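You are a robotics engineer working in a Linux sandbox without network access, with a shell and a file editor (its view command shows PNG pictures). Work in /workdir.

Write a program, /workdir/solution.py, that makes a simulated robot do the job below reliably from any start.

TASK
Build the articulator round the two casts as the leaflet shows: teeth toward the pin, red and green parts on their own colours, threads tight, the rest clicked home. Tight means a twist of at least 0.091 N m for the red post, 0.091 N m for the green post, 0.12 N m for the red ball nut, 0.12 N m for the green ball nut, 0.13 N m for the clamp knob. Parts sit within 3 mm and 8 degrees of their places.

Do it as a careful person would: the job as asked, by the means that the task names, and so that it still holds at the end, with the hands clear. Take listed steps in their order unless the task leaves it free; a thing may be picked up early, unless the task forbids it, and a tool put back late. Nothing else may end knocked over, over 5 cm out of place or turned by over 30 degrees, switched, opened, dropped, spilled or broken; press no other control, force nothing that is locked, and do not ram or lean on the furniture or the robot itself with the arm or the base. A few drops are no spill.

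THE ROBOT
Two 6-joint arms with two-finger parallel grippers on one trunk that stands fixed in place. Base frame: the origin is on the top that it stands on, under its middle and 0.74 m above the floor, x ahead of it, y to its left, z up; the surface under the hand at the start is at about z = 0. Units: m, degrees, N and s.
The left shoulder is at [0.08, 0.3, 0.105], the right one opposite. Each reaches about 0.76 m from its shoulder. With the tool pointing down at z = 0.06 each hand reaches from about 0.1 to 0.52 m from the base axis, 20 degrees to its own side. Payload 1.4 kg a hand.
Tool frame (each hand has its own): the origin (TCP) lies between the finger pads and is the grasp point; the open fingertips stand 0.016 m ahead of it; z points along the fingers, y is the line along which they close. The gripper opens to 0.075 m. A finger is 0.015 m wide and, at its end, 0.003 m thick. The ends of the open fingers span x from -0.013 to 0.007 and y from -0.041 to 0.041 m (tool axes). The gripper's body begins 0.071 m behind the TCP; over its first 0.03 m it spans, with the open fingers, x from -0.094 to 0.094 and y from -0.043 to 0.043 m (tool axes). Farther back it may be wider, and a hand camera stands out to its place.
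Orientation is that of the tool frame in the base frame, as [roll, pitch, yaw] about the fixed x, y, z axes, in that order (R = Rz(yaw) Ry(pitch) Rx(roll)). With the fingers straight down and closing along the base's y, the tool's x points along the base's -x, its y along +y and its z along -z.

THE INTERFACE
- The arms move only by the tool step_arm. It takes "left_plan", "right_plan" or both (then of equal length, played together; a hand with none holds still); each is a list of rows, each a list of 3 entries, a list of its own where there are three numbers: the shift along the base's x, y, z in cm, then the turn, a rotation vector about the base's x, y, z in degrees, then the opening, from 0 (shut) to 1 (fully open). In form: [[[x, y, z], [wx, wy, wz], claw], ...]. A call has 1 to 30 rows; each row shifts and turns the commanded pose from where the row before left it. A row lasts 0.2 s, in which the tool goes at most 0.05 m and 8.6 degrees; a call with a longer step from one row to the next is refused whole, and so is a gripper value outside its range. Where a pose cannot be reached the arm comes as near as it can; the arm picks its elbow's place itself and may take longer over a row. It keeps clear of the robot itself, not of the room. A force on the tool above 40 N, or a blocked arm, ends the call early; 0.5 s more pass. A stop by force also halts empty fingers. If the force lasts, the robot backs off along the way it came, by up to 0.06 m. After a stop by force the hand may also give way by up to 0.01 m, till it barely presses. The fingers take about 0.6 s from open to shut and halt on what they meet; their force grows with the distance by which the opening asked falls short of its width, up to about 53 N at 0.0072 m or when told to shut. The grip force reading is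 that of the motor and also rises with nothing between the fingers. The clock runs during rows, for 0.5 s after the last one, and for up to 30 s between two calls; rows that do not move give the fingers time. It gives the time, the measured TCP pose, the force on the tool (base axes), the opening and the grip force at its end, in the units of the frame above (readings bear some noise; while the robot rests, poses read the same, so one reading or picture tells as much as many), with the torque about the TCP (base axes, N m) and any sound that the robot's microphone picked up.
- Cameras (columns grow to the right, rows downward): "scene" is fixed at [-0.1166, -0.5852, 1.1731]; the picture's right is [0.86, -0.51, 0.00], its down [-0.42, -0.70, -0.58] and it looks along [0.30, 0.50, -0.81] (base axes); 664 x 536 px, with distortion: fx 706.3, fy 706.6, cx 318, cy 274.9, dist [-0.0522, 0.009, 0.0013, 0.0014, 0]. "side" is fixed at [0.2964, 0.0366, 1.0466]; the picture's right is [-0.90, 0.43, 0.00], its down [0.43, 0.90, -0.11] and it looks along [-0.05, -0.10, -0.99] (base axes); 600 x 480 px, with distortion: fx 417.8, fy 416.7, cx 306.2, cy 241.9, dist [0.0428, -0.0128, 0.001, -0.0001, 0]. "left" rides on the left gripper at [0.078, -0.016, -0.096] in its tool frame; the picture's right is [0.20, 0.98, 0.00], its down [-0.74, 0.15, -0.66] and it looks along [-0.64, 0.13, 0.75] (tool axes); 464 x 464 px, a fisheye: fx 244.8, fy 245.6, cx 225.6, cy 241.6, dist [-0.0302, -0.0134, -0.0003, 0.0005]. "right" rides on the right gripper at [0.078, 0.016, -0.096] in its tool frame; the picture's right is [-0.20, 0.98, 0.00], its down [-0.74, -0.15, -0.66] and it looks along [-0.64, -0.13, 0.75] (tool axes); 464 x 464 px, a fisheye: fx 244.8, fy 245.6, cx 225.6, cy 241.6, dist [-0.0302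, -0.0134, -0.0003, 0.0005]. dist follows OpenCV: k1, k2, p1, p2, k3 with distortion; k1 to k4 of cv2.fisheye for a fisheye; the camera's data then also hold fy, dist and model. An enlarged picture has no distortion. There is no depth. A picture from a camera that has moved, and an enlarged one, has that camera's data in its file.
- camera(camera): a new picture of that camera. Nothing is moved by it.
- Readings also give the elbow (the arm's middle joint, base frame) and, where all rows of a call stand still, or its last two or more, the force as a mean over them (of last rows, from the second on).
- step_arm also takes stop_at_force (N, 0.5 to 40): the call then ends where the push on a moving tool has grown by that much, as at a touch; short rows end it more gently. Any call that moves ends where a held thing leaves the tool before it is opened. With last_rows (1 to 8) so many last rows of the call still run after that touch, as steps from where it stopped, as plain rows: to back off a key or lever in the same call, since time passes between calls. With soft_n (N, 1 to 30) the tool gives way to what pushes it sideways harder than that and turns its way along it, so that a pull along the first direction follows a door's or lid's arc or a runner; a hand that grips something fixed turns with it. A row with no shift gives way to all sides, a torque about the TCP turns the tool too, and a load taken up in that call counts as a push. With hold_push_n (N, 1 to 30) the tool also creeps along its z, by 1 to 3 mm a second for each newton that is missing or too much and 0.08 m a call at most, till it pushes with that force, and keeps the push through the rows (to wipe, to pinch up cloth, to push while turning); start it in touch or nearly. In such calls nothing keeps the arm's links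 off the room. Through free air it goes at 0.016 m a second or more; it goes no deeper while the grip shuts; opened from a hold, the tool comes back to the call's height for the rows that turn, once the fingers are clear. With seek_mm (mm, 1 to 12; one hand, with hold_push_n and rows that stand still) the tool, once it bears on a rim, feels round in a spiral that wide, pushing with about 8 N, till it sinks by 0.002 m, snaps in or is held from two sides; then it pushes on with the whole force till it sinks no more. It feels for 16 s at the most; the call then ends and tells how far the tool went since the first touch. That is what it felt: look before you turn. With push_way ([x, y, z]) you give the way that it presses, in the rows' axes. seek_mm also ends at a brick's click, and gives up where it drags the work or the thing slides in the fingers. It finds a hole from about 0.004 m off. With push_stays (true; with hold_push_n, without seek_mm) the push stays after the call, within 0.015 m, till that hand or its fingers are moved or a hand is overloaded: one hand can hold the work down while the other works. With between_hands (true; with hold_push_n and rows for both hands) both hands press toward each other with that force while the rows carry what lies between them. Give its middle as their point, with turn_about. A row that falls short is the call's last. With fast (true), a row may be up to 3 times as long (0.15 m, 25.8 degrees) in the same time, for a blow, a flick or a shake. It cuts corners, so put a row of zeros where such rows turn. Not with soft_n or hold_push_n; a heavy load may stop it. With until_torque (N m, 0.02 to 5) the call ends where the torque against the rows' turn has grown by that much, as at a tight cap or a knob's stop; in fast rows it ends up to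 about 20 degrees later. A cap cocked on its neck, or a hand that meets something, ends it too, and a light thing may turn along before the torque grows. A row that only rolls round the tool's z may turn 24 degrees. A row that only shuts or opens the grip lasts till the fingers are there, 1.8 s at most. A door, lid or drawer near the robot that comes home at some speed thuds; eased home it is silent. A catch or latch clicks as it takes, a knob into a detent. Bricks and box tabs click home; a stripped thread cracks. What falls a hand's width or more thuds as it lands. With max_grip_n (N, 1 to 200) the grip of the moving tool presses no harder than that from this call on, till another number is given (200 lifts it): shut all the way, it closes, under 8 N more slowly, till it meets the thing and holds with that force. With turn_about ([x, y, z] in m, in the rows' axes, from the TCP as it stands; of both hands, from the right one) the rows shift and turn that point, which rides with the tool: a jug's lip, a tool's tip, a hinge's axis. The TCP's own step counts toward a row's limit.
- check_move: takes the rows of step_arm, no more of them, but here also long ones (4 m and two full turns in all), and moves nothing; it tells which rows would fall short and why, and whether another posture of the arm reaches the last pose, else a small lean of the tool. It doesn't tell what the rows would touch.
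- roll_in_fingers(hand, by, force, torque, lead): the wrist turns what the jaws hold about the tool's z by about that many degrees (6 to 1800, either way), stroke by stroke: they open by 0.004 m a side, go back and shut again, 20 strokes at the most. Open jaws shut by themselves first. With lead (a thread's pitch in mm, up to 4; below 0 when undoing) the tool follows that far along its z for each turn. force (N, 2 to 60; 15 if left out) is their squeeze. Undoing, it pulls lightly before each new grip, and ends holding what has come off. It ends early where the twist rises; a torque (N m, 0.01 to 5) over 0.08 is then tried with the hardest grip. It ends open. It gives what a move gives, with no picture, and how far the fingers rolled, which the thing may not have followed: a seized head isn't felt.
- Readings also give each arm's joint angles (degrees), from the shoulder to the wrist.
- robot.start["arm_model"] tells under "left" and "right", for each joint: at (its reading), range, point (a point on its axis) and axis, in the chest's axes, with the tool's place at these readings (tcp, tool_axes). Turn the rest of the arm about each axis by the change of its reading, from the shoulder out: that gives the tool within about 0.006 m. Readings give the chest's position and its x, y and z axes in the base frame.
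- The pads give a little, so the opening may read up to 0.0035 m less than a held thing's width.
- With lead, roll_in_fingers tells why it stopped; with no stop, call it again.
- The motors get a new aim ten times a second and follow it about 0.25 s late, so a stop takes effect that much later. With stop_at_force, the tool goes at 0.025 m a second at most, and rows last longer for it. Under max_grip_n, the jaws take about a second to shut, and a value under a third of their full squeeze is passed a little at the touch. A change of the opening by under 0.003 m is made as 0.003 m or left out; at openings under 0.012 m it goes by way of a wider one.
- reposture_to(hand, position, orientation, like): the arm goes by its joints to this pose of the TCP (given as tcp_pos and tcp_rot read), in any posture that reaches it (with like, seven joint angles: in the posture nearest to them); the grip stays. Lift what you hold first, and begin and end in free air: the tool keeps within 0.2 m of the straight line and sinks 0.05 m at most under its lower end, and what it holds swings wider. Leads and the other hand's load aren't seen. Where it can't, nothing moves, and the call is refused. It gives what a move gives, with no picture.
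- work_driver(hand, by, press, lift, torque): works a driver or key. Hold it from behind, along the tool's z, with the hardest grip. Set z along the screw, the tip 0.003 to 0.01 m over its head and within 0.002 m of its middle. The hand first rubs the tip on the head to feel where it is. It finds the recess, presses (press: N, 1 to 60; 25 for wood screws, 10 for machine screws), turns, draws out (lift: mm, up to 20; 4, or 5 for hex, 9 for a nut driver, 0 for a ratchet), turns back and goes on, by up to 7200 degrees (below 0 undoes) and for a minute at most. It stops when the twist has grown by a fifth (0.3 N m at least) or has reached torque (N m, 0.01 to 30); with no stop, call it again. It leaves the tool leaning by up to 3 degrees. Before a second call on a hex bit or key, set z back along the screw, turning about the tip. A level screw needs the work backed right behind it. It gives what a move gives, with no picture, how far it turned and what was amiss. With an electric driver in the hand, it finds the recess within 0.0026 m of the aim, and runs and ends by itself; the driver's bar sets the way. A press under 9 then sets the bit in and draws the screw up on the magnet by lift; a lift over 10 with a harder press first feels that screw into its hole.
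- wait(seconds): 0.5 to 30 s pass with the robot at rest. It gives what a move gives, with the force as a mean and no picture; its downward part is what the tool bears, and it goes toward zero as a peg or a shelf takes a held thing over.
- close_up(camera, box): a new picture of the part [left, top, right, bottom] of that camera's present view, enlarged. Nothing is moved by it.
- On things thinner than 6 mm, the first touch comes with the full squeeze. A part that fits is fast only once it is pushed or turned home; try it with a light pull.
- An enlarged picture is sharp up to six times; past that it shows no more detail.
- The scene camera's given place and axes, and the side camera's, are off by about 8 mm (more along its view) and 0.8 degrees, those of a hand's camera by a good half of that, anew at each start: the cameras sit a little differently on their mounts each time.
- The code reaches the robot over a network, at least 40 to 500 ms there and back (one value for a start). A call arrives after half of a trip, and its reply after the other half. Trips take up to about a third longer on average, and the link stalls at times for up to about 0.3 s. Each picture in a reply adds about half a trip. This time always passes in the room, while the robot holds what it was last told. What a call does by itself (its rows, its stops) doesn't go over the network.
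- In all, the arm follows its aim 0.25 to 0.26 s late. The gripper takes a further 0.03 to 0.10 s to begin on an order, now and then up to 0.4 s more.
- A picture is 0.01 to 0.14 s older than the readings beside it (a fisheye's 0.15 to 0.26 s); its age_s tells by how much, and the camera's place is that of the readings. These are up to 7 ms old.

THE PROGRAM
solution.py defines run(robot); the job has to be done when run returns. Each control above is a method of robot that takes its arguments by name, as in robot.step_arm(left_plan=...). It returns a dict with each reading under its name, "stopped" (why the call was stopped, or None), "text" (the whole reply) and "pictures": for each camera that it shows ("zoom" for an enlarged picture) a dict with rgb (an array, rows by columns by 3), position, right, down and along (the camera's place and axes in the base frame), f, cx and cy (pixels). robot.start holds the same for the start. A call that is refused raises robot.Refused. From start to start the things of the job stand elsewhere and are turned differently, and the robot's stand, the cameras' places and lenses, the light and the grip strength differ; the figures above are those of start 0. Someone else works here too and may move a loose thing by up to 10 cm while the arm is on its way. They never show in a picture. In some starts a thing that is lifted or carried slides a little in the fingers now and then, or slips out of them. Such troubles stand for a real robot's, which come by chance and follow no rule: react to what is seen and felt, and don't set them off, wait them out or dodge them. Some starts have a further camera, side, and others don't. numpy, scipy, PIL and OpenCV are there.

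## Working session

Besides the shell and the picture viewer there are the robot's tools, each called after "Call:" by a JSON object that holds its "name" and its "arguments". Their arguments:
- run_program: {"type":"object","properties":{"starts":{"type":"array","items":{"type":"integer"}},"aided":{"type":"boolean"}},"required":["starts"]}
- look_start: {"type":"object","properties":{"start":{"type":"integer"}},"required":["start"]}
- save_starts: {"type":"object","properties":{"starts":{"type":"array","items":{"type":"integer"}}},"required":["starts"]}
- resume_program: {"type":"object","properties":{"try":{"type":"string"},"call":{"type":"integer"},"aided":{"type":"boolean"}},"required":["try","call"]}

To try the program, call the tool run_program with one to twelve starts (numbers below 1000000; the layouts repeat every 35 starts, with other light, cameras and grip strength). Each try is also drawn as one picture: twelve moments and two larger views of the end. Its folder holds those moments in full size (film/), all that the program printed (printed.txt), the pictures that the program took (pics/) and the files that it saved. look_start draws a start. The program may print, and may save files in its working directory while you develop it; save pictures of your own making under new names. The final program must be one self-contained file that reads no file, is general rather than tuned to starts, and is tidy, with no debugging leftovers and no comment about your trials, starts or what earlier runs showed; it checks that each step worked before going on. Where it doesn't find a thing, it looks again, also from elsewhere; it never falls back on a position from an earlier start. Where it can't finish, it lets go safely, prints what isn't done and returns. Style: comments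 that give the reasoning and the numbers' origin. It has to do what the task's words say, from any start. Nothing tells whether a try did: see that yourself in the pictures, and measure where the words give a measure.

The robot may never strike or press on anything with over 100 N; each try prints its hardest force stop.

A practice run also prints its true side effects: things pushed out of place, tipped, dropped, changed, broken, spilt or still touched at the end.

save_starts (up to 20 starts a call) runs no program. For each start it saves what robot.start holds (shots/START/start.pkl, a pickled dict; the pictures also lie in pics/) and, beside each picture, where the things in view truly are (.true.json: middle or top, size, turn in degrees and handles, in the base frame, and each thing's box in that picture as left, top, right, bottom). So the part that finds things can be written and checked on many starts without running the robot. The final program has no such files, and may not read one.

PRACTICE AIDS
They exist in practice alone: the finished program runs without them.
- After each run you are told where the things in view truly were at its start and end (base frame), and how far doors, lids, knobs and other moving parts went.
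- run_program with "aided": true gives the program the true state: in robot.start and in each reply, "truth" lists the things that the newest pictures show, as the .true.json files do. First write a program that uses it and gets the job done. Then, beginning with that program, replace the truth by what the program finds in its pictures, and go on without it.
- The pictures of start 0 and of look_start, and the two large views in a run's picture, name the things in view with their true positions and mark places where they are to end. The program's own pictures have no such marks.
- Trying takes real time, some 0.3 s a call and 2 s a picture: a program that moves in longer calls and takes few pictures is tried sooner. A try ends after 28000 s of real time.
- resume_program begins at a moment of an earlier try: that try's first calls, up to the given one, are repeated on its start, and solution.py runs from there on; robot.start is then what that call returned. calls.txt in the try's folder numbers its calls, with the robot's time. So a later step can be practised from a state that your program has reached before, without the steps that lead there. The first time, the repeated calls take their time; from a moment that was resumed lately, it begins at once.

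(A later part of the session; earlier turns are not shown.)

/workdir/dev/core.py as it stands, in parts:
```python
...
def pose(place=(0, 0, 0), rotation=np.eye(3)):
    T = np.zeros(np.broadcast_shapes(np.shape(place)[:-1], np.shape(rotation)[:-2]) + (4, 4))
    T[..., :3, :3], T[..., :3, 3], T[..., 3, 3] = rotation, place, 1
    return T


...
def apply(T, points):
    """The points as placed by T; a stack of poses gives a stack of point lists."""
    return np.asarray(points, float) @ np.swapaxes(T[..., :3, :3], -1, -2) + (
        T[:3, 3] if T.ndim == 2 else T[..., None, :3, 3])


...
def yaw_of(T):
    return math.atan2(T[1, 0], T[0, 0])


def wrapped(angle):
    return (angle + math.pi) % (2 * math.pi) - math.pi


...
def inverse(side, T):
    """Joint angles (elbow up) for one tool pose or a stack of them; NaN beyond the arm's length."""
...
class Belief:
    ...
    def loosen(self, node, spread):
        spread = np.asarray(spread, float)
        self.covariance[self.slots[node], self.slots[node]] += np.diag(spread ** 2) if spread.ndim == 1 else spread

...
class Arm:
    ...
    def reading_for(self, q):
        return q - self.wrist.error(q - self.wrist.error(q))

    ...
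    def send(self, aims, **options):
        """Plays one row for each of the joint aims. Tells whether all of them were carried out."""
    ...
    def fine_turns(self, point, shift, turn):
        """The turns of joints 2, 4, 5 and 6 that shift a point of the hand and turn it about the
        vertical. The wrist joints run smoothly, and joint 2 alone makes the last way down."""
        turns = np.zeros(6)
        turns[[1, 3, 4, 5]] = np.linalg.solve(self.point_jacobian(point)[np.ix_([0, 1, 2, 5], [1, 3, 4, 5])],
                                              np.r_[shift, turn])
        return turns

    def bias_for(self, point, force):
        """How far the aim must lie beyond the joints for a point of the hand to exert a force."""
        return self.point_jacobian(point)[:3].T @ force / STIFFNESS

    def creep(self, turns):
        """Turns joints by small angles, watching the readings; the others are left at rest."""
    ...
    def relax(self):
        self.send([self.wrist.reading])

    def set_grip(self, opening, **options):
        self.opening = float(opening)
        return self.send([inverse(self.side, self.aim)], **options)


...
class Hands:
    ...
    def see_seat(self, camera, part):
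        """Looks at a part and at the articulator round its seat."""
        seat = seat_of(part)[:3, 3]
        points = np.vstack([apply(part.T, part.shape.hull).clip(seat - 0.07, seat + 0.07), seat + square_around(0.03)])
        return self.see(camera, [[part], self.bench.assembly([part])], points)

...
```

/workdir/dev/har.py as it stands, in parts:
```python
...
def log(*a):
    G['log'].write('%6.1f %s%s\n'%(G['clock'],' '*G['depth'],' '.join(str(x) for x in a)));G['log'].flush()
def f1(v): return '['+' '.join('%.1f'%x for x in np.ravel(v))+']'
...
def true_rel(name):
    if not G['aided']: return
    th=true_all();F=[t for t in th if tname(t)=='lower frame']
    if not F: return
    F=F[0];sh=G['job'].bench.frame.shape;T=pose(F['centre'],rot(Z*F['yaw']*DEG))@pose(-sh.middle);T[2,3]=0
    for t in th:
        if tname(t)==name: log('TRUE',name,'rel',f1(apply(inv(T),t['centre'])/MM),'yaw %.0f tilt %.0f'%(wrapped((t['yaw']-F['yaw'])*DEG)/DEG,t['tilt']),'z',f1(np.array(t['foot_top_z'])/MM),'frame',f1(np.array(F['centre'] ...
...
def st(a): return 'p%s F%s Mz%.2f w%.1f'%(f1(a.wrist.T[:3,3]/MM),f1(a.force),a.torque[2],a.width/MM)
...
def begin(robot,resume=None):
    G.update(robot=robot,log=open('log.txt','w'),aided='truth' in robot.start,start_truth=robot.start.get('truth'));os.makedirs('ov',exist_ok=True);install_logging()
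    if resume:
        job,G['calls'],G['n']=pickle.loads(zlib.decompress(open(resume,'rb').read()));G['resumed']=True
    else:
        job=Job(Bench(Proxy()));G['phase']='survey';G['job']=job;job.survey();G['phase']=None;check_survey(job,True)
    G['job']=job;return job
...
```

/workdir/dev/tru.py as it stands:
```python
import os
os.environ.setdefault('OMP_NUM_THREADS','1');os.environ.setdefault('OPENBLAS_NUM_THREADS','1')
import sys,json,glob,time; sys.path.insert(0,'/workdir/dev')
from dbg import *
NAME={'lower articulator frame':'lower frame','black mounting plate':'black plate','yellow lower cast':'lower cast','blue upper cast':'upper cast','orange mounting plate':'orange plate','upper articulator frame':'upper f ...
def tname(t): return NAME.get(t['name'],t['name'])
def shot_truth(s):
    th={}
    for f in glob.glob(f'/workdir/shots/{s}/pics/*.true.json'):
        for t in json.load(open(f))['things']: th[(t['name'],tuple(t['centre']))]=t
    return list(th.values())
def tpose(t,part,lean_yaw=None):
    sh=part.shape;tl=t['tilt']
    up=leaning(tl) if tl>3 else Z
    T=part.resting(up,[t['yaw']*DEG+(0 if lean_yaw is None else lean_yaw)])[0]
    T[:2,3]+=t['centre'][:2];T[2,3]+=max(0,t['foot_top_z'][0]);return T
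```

```bash
cd /workdir && for s in 20 0; do grep "SURVEY\|SWEEP\|CHECK" runs/019_start$s/log.txt | cut -c1-420; grep "STROKE\|TRUE" runs/019_start$s/log.txt | sed 's/TRUE red post rel//; s/STROKE//; s/tilt 0//' | awk '{$1=""; printf "%s", $0; if ($0 ~ /frame/) print ""}' | sed 's/ lead \[[^ ]* [^ ]* [^ ]* [^ ]* [^ ]* / L6 /; s/p\[[^]]*\] F\[[^]]*\]//' | cut -c1-170; done; grep "miss" runs/019_start20/log.txt | awk '{printf "%s %s %s; ",$3,$4,$5}'
```

```text
 176.0 SURVEY off [-5.4 -1.4 0.4] rack 0.70; lower frame 0.60; upper frame 0.65; cross bar 0.66; lower cast 0.51; upper cast 0.59; orange plate 0.45; black plate 0.42; guide pin 0.50; red post 0.77; green post 0.62; support pin 0.60; red ball nut 0.63; green ball nut 0.70; pin table 0.63; clamp knob 0.75; joint cap 0.79; joint cap 0.77
 176.0 CHECKPOINT 01 call 149 cpu 76
 241.6  CHECKPOINT T call 218 cpu 79
 241.6  SWEEP 200 left
 469.9  CHECKPOINT U call 371 cpu 82
 [-50.9 55.5 60.0] yaw 42 tilt 1 z [20.0 100.0] frame [218.0 -22.0] -98.0
 [-49.9 55.6 60.0] yaw 42 z [20.0 99.0] frame [218.0 -23.0] -98.0
 [-49.9 55.6 60.0] yaw 42 z [20.0 99.0] frame [218.0 -23.0] -98.0
 grip 8 7.3 turned 200 L6 1.2]  Mz0.10 w15.2 [-49.9 55.6 59.0] yaw -158 z [20.0 99.0] frame [218.0 -23.0] -98.0
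 grip 8 10.8 turned 200 L6 1.3]  Mz0.07 w15.2 [-49.9 55.6 59.0] yaw 2 z [19.0 98.0] frame [218.0 -23.0] -98.0
 grip 8 7.3 turned 200 L6 1.1]  Mz0.11 w15.2 [-49.9 55.6 58.0] yaw 168 z [18.0 97.0] frame [218.0 -23.0] -98.0
 grip 8 7.2 turned 200 L6 1.3]  Mz0.12 w15.4 [-49.9 55.6 57.0] yaw -32 z [18.0 97.0] frame [218.0 -23.0] -98.0
 grip 8 7.4 turned 200 L6 1.1]  Mz0.08 w15.4 [-49.9 55.6 57.0] yaw 130 z [17.0 96.0] frame [218.0 -23.0] -98.0
 grip 8 6.4 turned 200 L6 1.3]  Mz0.12 w15.2 [-49.9 55.6 56.0] yaw -69 z [17.0 96.0] frame [218.0 -23.0] -98.0
 grip 8 7.4 turned 200 L6 1.2]  Mz0.11 w15.4 [-49.9 55.6 56.0] yaw 91 z [16.0 95.0] frame [218.0 -23.0] -98.0
 grip 8 6.9 turned 199 L6 1.6]  Mz0.18 w15.4 [-49.9 55.6 56.0] yaw 56 z [16.0 95.0] frame [218.0 -23.0] -98.0
 grip 8 7.0 turned 142 L6 0.0]  Mz-0.01 w0.0 [-49.9 56.4 56.0] yaw 55 z [16.0 95.0] frame [218.0 -22.0] -97.0
 grip 8 12.4 turned 118 L6 0.0]  Mz-0.03 w0.0 [-49.7 55.4 56.0] yaw 56 z [16.0 95.0] frame [219.0 -22.0] -97.0
 grip 5 6.8 turned 19 L6 2.1]  Mz0.16 w15.4 [-49.7 55.4 56.0] yaw 56 z [16.0 95.0] frame [219.0 -22.0] -97.0
 grip 8 7.2 turned 19 L6 1.8]  Mz0.17 w15.4 [-50.7 55.3 56.0] yaw 56 z [16.0 95.0] frame [219.0 -22.0] -97.0
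 grip 11 10.5 turned 19 L6 1.9]  Mz0.23 w15.2 [-50.8 56.3 56.0] yaw 56 z [16.0 95.0] frame [218.0 -22.0] -97.0
 grip 14 10.8 turned 19 L6 1.9]  Mz0.21 w15.2 [-50.8 56.3 56.0] yaw 56 z [16.0 95.0] frame [218.0 -22.0] -97.0
 grip 18 15.5 turned 19 L6 2.1]  Mz0.22 w15.0 [-50.8 56.3 56.0] yaw 54 z [16.0 95.0] frame [218.0 -22.0] -97.0
 grip 22 19.0 turned 19 L6 2.0]  Mz0.20 w14.7 [-50.8 56.3 56.0] yaw 51 z [16.0 95.0] frame [218.0 -22.0] -97.0
 grip 27 28.3 turned 18 L6 2.7]  Mz0.35 w15.0 [-50.0 54.9 56.0] yaw 41 z [16.0 95.0] frame [221.0 -20.0] -99.0
 grip 33 30.4 turned 19 L6 2.3]  Mz0.24 w15.0 [-50.0 54.9 56.0] yaw 41 z [16.0 95.0] frame [221.0 -20.0] -99.0
 grip 40 30.5 turned 19 L6 2.4]  Mz0.26 w14.7 [-50.4 56.2 56.0] yaw 41 z [16.0 95.0] frame [221.0 -19.0] -100.0
 180.4 SURVEY off [-12.0 5.4 0.2] rack 0.63; lower frame 0.53; upper frame 0.69; cross bar 0.70; lower cast 0.47; upper cast 0.71; orange plate 0.66; black plate 0.66; guide pin 0.61; red post 0.78; green post 0.68; support pin 0.52; red ball nut 0.51; green ball nut 0.62; pin table 0.58; clamp knob 0.67; joint cap 0.82; joint cap 0.72
 180.4 CHECKPOINT 01 call 155 cpu 28
 273.3  CHECKPOINT T call 228 cpu 33
 273.3  SWEEP 200 left
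 531.0  CHECKPOINT U call 384 cpu 36
 [-50.0 57.0 60.0] yaw -113 tilt 1 z [20.0 99.0] frame [300.0 130.0] -90.0
 [-50.0 56.0 60.0] yaw -113 z [20.0 99.0] frame [300.0 130.0] -90.0
 [-50.0 56.0 60.0] yaw -113 z [20.0 99.0] frame [300.0 130.0] -90.0
 grip 8 9.3 turned 200 L6 1.4]  Mz0.08 w15.0 [-50.0 56.0 59.0] yaw 46 z [20.0 99.0] frame [300.0 130.0] -90.0
 grip 8 11.0 turned 200 L6 1.4]  Mz0.09 w15.0 [-50.0 56.0 59.0] yaw -154 z [19.0 98.0] frame [300.0 130.0] -90.0
 grip 8 10.3 turned 200 L6 1.4]  Mz0.11 w15.0 [-50.0 56.0 58.0] yaw 6 z [18.0 97.0] frame [300.0 130.0] -90.0
 grip 8 10.4 turned 200 L6 1.7]  Mz0.13 w15.0 [-50.0 56.0 57.0] yaw 166 z [18.0 97.0] frame [300.0 130.0] -90.0
 grip 8 11.2 turned 200 L6 1.7]  Mz0.10 w15.0 [-50.0 56.0 57.0] yaw -35 z [17.0 96.0] frame [300.0 130.0] -90.0
 grip 8 10.5 turned 200 L6 1.2]  Mz0.09 w15.0 [-50.0 56.0 56.0] yaw 126 z [17.0 96.0] frame [300.0 130.0] -90.0
 grip 8 11.4 turned 200 L6 1.5]  Mz0.11 w15.0 [-50.0 56.0 56.0] yaw -73 z [16.0 95.0] frame [300.0 130.0] -90.0
 grip 8 10.2 turned 159 L6 0.0]  Mz-0.06 w0.0 [-49.9 55.9 56.0] yaw -105 z [16.0 95.0] frame [300.0 131.0] -89.0
 grip 8 10.0 turned 71 L6 0.0]  Mz-0.09 w0.0 [-49.9 55.8 56.0] yaw -105 z [16.0 95.0] frame [300.0 131.0] -88.0
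 grip 8 10.9 turned 114 L6 0.0]  Mz-0.07 w0.0 [-49.9 55.7 56.0] yaw -105 z [16.0 95.0] frame [300.0 131.0] -87.0
 grip 5 3.3 turned 19 L6 1.9]  Mz0.14 w15.2 [-49.9 55.7 56.0] yaw -105 z [16.0 95.0] frame [300.0 131.0] -87.0
 grip 8 10.6 turned 18 L6 2.6]  Mz0.18 w15.0 [-49.9 55.7 56.0] yaw -105 z [16.0 95.0] frame [300.0 131.0] -87.0
 grip 11 10.1 turned 18 L6 2.7]  Mz0.18 w15.0 [-49.9 55.7 56.0] yaw -105 z [16.0 95.0] frame [300.0 131.0] -87.0
 grip 14 13.5 turned 19 L6 2.3]  Mz0.20 w15.0 [-50.9 55.7 56.0] yaw -105 z [16.0 95.0] frame [300.0 131.0] -87.0
 grip 18 14.3 turned 19 L6 2.3]  Mz0.21 w14.7 [-50.9 55.7 56.0] yaw -105 z [16.0 95.0] frame [300.0 131.0] -87.0
 grip 22 18.9 turned 19 L6 2.2]  Mz0.21 w14.7 [-50.9 55.7 56.0] yaw -108 z [16.0 95.0] frame [300.0 131.0] -87.0
 grip 27 26.6 turned 18 L6 2.7]  Mz0.23 w14.7 [-49.9 55.7 56.0] yaw -114 z [16.0 95.0] frame [300.0 132.0] -87.0
 grip 33 27.7 turned 18 L6 3.0]  Mz0.26 w15.0 [-49.9 55.7 56.0] yaw -114 z [16.0 95.0] frame [300.0 132.0] -87.0
 grip 40 37.4 turned 18 L6 3.2]  Mz0.26 w15.0 [-49.9 55.7 56.0] yaw -114 z [16.0 95.0] frame [300.0 132.0] -87.0
[1.7 1.8 6.3]; [0.3 1.9 5.5]; [-0.5 1.9 4.9]; [-0.2 1.3 4.8]; [-0.4 2.3 3.5]; [-1.1 2.0 4.4]; [-1.0 2.1 5.0]; [-0.2 2.2 4.2]; [-0.2 1.3 4.1]; [0.7 1.2 3.5]; [0.2 -0.3 3.8]; [-0.9 -0.3 3.7]; [-0.7 -0.7 3.6]; [-0.1 -1.1 4.2]; [-0.5 -0.9 3.4]; [-0.6 -0.8 3.3]; [2.3 -2.3 3.0]; [0.4 -1.1 3.4]; [1.1 -1.4 3.4]; 
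```

```bash
cd /workdir && cat > solution.py <<'E'
import sys; sys.path.insert(0,'/workdir/dev')
from har import *
def run(robot):
    s=os.getcwd().split('start')[-1]
    self=begin(robot,f'/workdir/runs/019_start{s}/ck_U.pkl');part=self.bench.parts[1]
    arm=self.bench.arms[0]
    def upright(): return pose(part.T[:3, 3])
    for force in (15,0):
        self.belief.loosen(self.bench.frame, [1 * MM, 1 * MM, 0, 0, 0, 2 * DEG]);self.see_seat(arm.camera, part)
        here=apply(arm.wrist.T,TIP);there=apply(part.T,(0,0,0.042));arm.creep(arm.fine_turns(here,there-here,0)*(0,1,0,1,1,0))
        arm.set_grip(0, max_grip_n=200);y0=yaw_of(arm.wrist.T)
        U=upright();held = inv(U) @ arm.wrist.T;f0=yaw_of(self.bench.frame.T)
        for k in range(9):
            turns = -np.array([k,k+.5,k+1]) * 6 * DEG
            path = inverse(arm.side, U @ pose(rotation=rot(np.outer(turns, Z))) @ held)
            q=[arm.reading_for(x) for x in path];way=np.sign(q[2]-q[0])
            arm.send([x+LAG*way+arm.bias_for(part.T[:3, 3], -force * Z) for x in (q[1],q[2],q[2])])
            m='F%d turned %.0f'%(force,wrapped(y0-yaw_of(arm.wrist.T))/DEG)+' lead'+f1((inverse(arm.side,arm.aim)-arm.wrist.reading)/DEG)+st(arm)+' g%.0f'%arm.reply[arm.side+'_grip_force']
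            self.belief.loosen(self.bench.frame, [3 * MM, 3 * MM, 0, 0, 0, 3 * DEG]);self.see_seat(arm.camera, part)
            log('STROKE',m,'seen %.1f'%((yaw_of(self.bench.frame.T)-f0)/DEG));true_rel(part.name)
        arm.relax();arm.set_grip(0.031)
E
```

```text
(no output)
```

Call:
{"name": "resume_program", "arguments": {"try": "019_start20", "call": 371, "aided": true}}

```text
start 20: the program ran to its end; ended at 517 s after 92 calls; force stops 0; side effects: none; picture: runs/020_start20/film.png
truly, at the start (base frame, m): lower articulator frame middle [0.218, -0.023, 0.014], turned -98.0 degrees; black mounting plate middle [0.148, 0.153, 0.007], turned 148.0 degrees; yellow lower cast middle [-0.014, 0.152, 0.017], turned -15.0 degrees; blue upper cast middle [0.24, -0.185, 0.021], turned 109.0 degrees; orange mounting plate middle [0.054, -0.137, 0.015], turned 156.0 degrees; cross bar middle [0.405, -0.06, 0.004], turned -12.0 degrees; upper articulator frame middle [0.337, 0.158, 0.01], turned -6.0 degrees; guide pin middle [0.364, -0.304, 0.061], turned -90.0 degrees; pin table middle [0.393, -0.031, 0.005], turned -119.0 degrees; red post middle [0.364, -0.136, 0.05], turned -90.0 degrees; green post middle [0.364, -0.178, 0.05], turned -90.0 degrees; red ball nut middle [0.459, -0.264, 0.009], turned 139.0 degrees; green ball nut middle [0.436, -0.171, 0.009], turned -177.0 degrees; clamp knob middle [0.151, -0.251, 0.007], turned 129.0 degrees; joint cap middle [0.238, -0.259, 0.006], turned 161.0 degrees; joint cap middle [0.406, -0.101, 0.006], turned 59.0 degrees
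truly, at the end (base frame, m): lower articulator frame middle [0.207, 0.003, 0.014], turned -135.0 degrees; black mounting plate middle [0.148, 0.153, 0.007], turned 148.0 degrees; yellow lower cast middle [-0.014, 0.152, 0.017], turned -15.0 degrees; blue upper cast middle [0.24, -0.185, 0.021], turned 109.0 degrees; orange mounting plate middle [0.054, -0.137, 0.015], turned 156.0 degrees; cross bar middle [0.405, -0.06, 0.004], turned -12.0 degrees; upper articulator frame middle [0.337, 0.158, 0.01], turned -6.0 degrees; guide pin middle [0.364, -0.304, 0.061], turned -90.0 degrees; pin table middle [0.393, -0.031, 0.005], turned -119.0 degrees; red post middle [0.286, -0.004, 0.056], turned -94.0 degrees; green post middle [0.364, -0.178, 0.05], turned -90.0 degrees; red ball nut middle [0.459, -0.264, 0.009], turned 139.0 degrees; green ball nut middle [0.436, -0.171, 0.009], turned -177.0 degrees; clamp knob middle [0.151, -0.251, 0.007], turned 129.0 degrees; joint cap middle [0.238, -0.259, 0.006], turned 161.0 degrees; joint cap middle [0.406, -0.101, 0.006], turned 59.0 degrees
```

Call:
{"name": "resume_program", "arguments": {"try": "019_start0", "call": 384, "aided": true}}

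```text
start 0: the program ran to its end; ended at 608 s after 92 calls; force stops 0; side effects: none; picture: runs/021_start0/film.png
truly, at the start (base frame, m): lower articulator frame middle [0.3, 0.13, 0.014], turned -90.0 degrees; black mounting plate middle [0.155, 0.236, 0.007], turned 43.0 degrees; yellow lower cast middle [0.26, 0.365, 0.017], turned 82.0 degrees; blue upper cast middle [0.12, -0.125, 0.021], turned -12.0 degrees; orange mounting plate middle [0.259, -0.059, 0.015], turned 162.0 degrees; cross bar middle [0.45, 0.133, 0.004], turned -153.0 degrees; upper articulator frame middle [0.392, 0.321, 0.01], turned -89.0 degrees; guide pin middle [0.387, -0.166, 0.061], turned -88.0 degrees; pin table middle [0.461, 0.216, 0.005], turned 112.0 degrees; red post middle [0.381, 0.002, 0.05], turned -88.0 degrees; green post middle [0.382, -0.04, 0.05], turned -88.0 degrees; red ball nut middle [0.416, 0.155, 0.009], turned -72.0 degrees; green ball nut middle [0.452, -0.232, 0.009], turned -77.0 degrees; clamp knob middle [0.266, 0.02, 0.007], turned 85.0 degrees; joint cap middle [0.311, -0.153, 0.011], turned -154.0 degrees; joint cap middle [0.155, 0.01, 0.006], turned 154.0 degrees
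truly, at the end (base frame, m): lower articulator frame middle [0.287, 0.137, 0.014], turned -112.0 degrees; black mounting plate middle [0.155, 0.236, 0.007], turned 43.0 degrees; yellow lower cast middle [0.26, 0.365, 0.017], turned 82.0 degrees; blue upper cast middle [0.12, -0.125, 0.021], turned -12.0 degrees; orange mounting plate middle [0.259, -0.059, 0.015], turned 162.0 degrees; cross bar middle [0.45, 0.133, 0.004], turned -153.0 degrees; upper articulator frame middle [0.392, 0.321, 0.01], turned -89.0 degrees; guide pin middle [0.387, -0.166, 0.061], turned -88.0 degrees; pin table middle [0.461, 0.216, 0.005], turned 112.0 degrees; red post middle [0.362, 0.161, 0.056], turned 134.0 degrees; green post middle [0.383, -0.04, 0.05], turned -88.0 degrees; red ball nut middle [0.416, 0.155, 0.009], turned -72.0 degrees; green ball nut middle [0.452, -0.232, 0.009], turned -77.0 degrees; clamp knob middle [0.266, 0.02, 0.007], turned 85.0 degrees; joint cap middle [0.311, -0.153, 0.011], turned -154.0 degrees; joint cap middle [0.155, 0.01, 0.006], turned 154.0 degrees
```

```bash
cd /workdir && for r in 020_start20 021_start0; do grep "STROKE\|TRUE" runs/$r/log.txt | sed 's/TRUE red post rel \[[^]]*\]//; s/STROKE//; s/tilt 0 z \[[^]]*\]//; s/p\[[^]]*\]//' | awk '{$1=""; printf "%s", $0; if ($0 ~ /frame/) print ""}' | cut -c1-170; echo; done
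```

```text
 F15 turned 5 lead[0.2 4.2 1.6 1.2 -3.2 2.4] F[-3.7 0.4 11.6] Mz0.23 w14.5 g57 seen 0.2 yaw 52 frame [219.0 -22.0] -97.0
 F15 turned 10 lead[-0.3 4.5 1.6 0.7 -3.4 2.7] F[-2.7 1.9 13.0] Mz0.24 w14.5 g57 seen 0.1 yaw 46 frame [219.0 -22.0] -97.0
 F15 turned 16 lead[-0.4 4.5 1.6 0.2 -3.7 2.6] F[-2.8 1.7 12.8] Mz0.30 w14.5 g57 seen 0.0 yaw 41 frame [219.0 -22.0] -97.0
 F15 turned 23 lead[-0.5 4.3 1.5 -0.3 -4.0 2.5] F[-2.9 2.2 12.5] Mz0.23 w14.3 g57 seen -0.1 yaw 41 frame [219.0 -22.0] -97.0
 F15 turned 28 lead[-0.6 4.3 1.4 -0.9 -4.2 3.0] F[-3.4 2.4 12.6] Mz0.37 w14.3 g56 seen 0.0 yaw 41 frame [219.0 -22.0] -97.0
 F15 turned 33 lead[-0.7 4.1 1.5 -1.6 -4.3 3.7] F[-4.4 2.2 12.8] Mz0.48 w14.3 g57 seen -0.3 yaw 41 frame [219.0 -22.0] -97.0
 F15 turned 39 lead[-0.7 4.3 1.2 -1.8 -4.1 3.8] F[-4.8 3.9 10.6] Mz0.45 w14.5 g57 seen -0.6 yaw 41 frame [219.0 -22.0] -97.0
 F15 turned 45 lead[-0.7 4.0 1.3 -2.2 -3.9 3.3] F[-3.5 2.8 12.3] Mz0.31 w14.5 g57 seen -0.2 yaw 41 frame [219.0 -22.0] -97.0
 F15 turned 52 lead[-0.7 4.0 1.4 -2.6 -3.6 2.7] F[-4.3 3.2 11.9] Mz0.23 w14.3 g57 seen -0.3 yaw 41 frame [219.0 -22.0] -97.0
 F0 turned 4 lead[-0.4 1.0 -1.4 0.8 -0.8 2.9] F[-7.0 6.7 -0.3] Mz0.30 w14.3 g57 seen -0.3 yaw 40 frame [219.0 -22.0] -96.0
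 F0 turned 10 lead[-0.3 0.7 -0.8 0.9 -0.8 3.5] F[-6.6 5.5 -0.3] Mz0.39 w14.3 g57 seen -2.3 yaw 40 frame [218.0 -22.0] -98.0
 F0 turned 16 lead[-0.3 0.8 -0.9 1.6 -1.1 3.6] F[-6.6 3.5 -0.3] Mz0.39 w14.3 g57 seen -7.2 yaw 41 tilt 1 z [16.0 95.0] frame [215.0 -20.0] -104.0
 F0 turned 21 lead[-0.2 0.5 -0.7 1.7 -1.2 3.8] F[-7.3 5.6 -0.6] Mz0.42 w14.3 g56 seen -12.2 yaw 41 tilt 1 z [16.0 96.0] frame [214.0 -16.0] -109.0
 F0 turned 27 lead[-0.1 0.7 -0.9 2.4 -1.6 4.2] F[-6.5 3.5 0.4] Mz0.45 w14.3 g57 seen -17.6 yaw 41 tilt 2 z [17.0 96.0] frame [211.0 -14.0] -114.0
 F0 turned 33 lead[0.0 0.6 -0.4 2.8 -2.1 4.3] F[-6.5 4.1 -0.1] Mz0.47 w14.3 g57 seen -22.2 yaw 41 tilt 3 z [17.0 96.0] frame [209.0 -12.0] -120.0
 F0 turned 39 lead[-0.0 1.0 -0.7 3.6 -2.5 4.5] F[-5.5 2.2 -0.5] Mz0.49 w14.3 g57 seen -21.5 yaw 41 tilt 3 z [17.0 97.0] frame [208.0 -7.0] -125.0
 F0 turned 45 lead[-0.0 1.0 -0.7 3.8 -2.7 4.2] F[-6.3 3.8 -0.6] Mz0.40 w14.3 g57 seen -21.6 yaw 40 tilt 3 z [17.0 97.0] frame [207.0 -1.0] -130.0
 F0 turned 51 lead[0.1 0.9 -0.6 4.0 -2.9 4.5] F[-8.3 4.3 0.4] Mz0.46 w14.3 g57 seen -21.6 yaw 40 tilt 3 z [17.0 97.0] frame [207.0 4.0] -135.0

 F15 turned 3 lead[0.1 3.9 0.8 1.6 -3.8 3.6] F[-3.8 -1.8 10.8] Mz0.22 w14.5 g52 seen -0.1 yaw -107 frame [300.0 131.0] -87.0
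 F15 turned 9 lead[-0.4 3.9 1.2 1.1 -4.3 3.6] F[-4.1 -0.2 13.3] Mz0.28 w14.5 g53 seen -0.2 yaw -113 frame [300.0 131.0] -87.0
 F15 turned 15 lead[-0.6 3.8 1.4 0.2 -4.5 4.2] F[-3.7 0.2 12.0] Mz0.32 w14.5 g53 seen -0.1 yaw -114 frame [300.0 131.0] -87.0
 F15 turned 22 lead[-0.7 3.7 1.4 -0.0 -4.6 3.1] F[-3.3 1.5 12.2] Mz0.14 w14.5 g53 seen -0.0 yaw -114 frame [300.0 131.0] -87.0
 F15 turned 27 lead[-0.8 3.6 1.3 -0.7 -4.6 4.1] F[-3.3 0.8 11.9] Mz0.33 w14.5 g53 seen 0.1 yaw -114 frame [300.0 131.0] -87.0
 F15 turned 32 lead[-0.9 3.5 1.4 -1.4 -4.5 4.3] F[-3.4 1.0 12.1] Mz0.40 w14.5 g53 seen 0.1 yaw -114 frame [300.0 131.0] -87.0
 F15 turned 40 lead[-0.6 3.8 1.2 -1.2 -5.4 2.9] F[-1.8 0.2 12.7] Mz0.10 w14.0 g53 seen 0.1 yaw -114 frame [300.0 131.0] -87.0
 F15 turned 46 lead[-0.6 3.8 1.1 -1.4 -5.0 3.1] F[-4.4 0.2 11.5] Mz0.16 w13.5 g53 seen 0.1 yaw -114 frame [300.0 131.0] -87.0
 F15 turned 53 lead[0.0 0.0 0.0 0.0 0.0 0.0] F[0.8 0.5 2.3] Mz0.08 w0.0 g41 seen 0.7 yaw -114 frame [299.0 131.0] -87.0
 F0 turned 4 lead[-0.3 0.7 -0.9 0.5 -0.6 2.7] F[-5.9 0.9 0.4] Mz0.32 w14.5 g53 seen 0.3 yaw -114 tilt 1 z [16.0 96.0] frame [298.0 131.0] -88.0
 F0 turned 10 lead[-0.2 0.6 -1.0 0.9 -1.1 3.3] F[-6.9 -0.1 1.0] Mz0.39 w14.5 g54 seen -0.4 yaw -114 tilt 2 z [16.0 96.0] frame [296.0 131.0] -92.0
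 F0 turned 16 lead[0.2 0.8 -1.1 1.4 -1.4 4.0] F[-7.4 -0.7 0.1] Mz0.43 w14.5 g53 seen -1.8 yaw -114 tilt 3 z [16.0 96.0] frame [294.0 130.0] -97.0
 F0 turned 21 lead[0.3 0.6 -0.9 1.8 -2.1 4.3] F[-7.4 -0.9 0.9] Mz0.49 w14.5 g53 seen -14.3 yaw -114 tilt 4 z [16.0 97.0] frame [291.0 131.0] -102.0
 F0 turned 27 lead[0.4 0.8 -0.9 2.3 -2.7 4.6] F[-6.4 -1.5 -0.4] Mz0.50 w14.5 g53 seen -18.1 yaw -114 tilt 5 z [16.0 97.0] frame [289.0 133.0] -107.0
 F0 turned 33 lead[0.5 1.0 -1.1 2.8 -3.1 4.6] F[-6.2 -1.7 -0.1] Mz0.52 w14.5 g53 seen -21.7 yaw -114 tilt 5 z [16.0 96.0] frame [287.0 136.0] -111.0
 F0 turned 39 lead[0.4 1.0 -1.0 3.0 -3.5 4.7] F[-8.0 -1.6 0.1] Mz0.51 w14.5 g53 seen -24.4 yaw -113 tilt 5 z [16.0 97.0] frame [286.0 138.0] -114.0
 F0 turned 46 lead[0.4 0.8 -0.7 2.9 -3.7 4.2] F[-6.3 -0.8 -0.6] Mz0.42 w14.5 g53 seen -24.5 yaw -113 tilt 5 z [16.0 96.0] frame [286.0 138.0] -114.0
 F0 turned 52 lead[0.3 0.9 -0.8 3.0 -3.9 3.3] F[-7.1 -0.2 0.3] Mz0.34 w14.5 g53 seen -24.5 yaw -114 tilt 5 z [16.0 96.0] frame [286.0 139.0] -113.0
```

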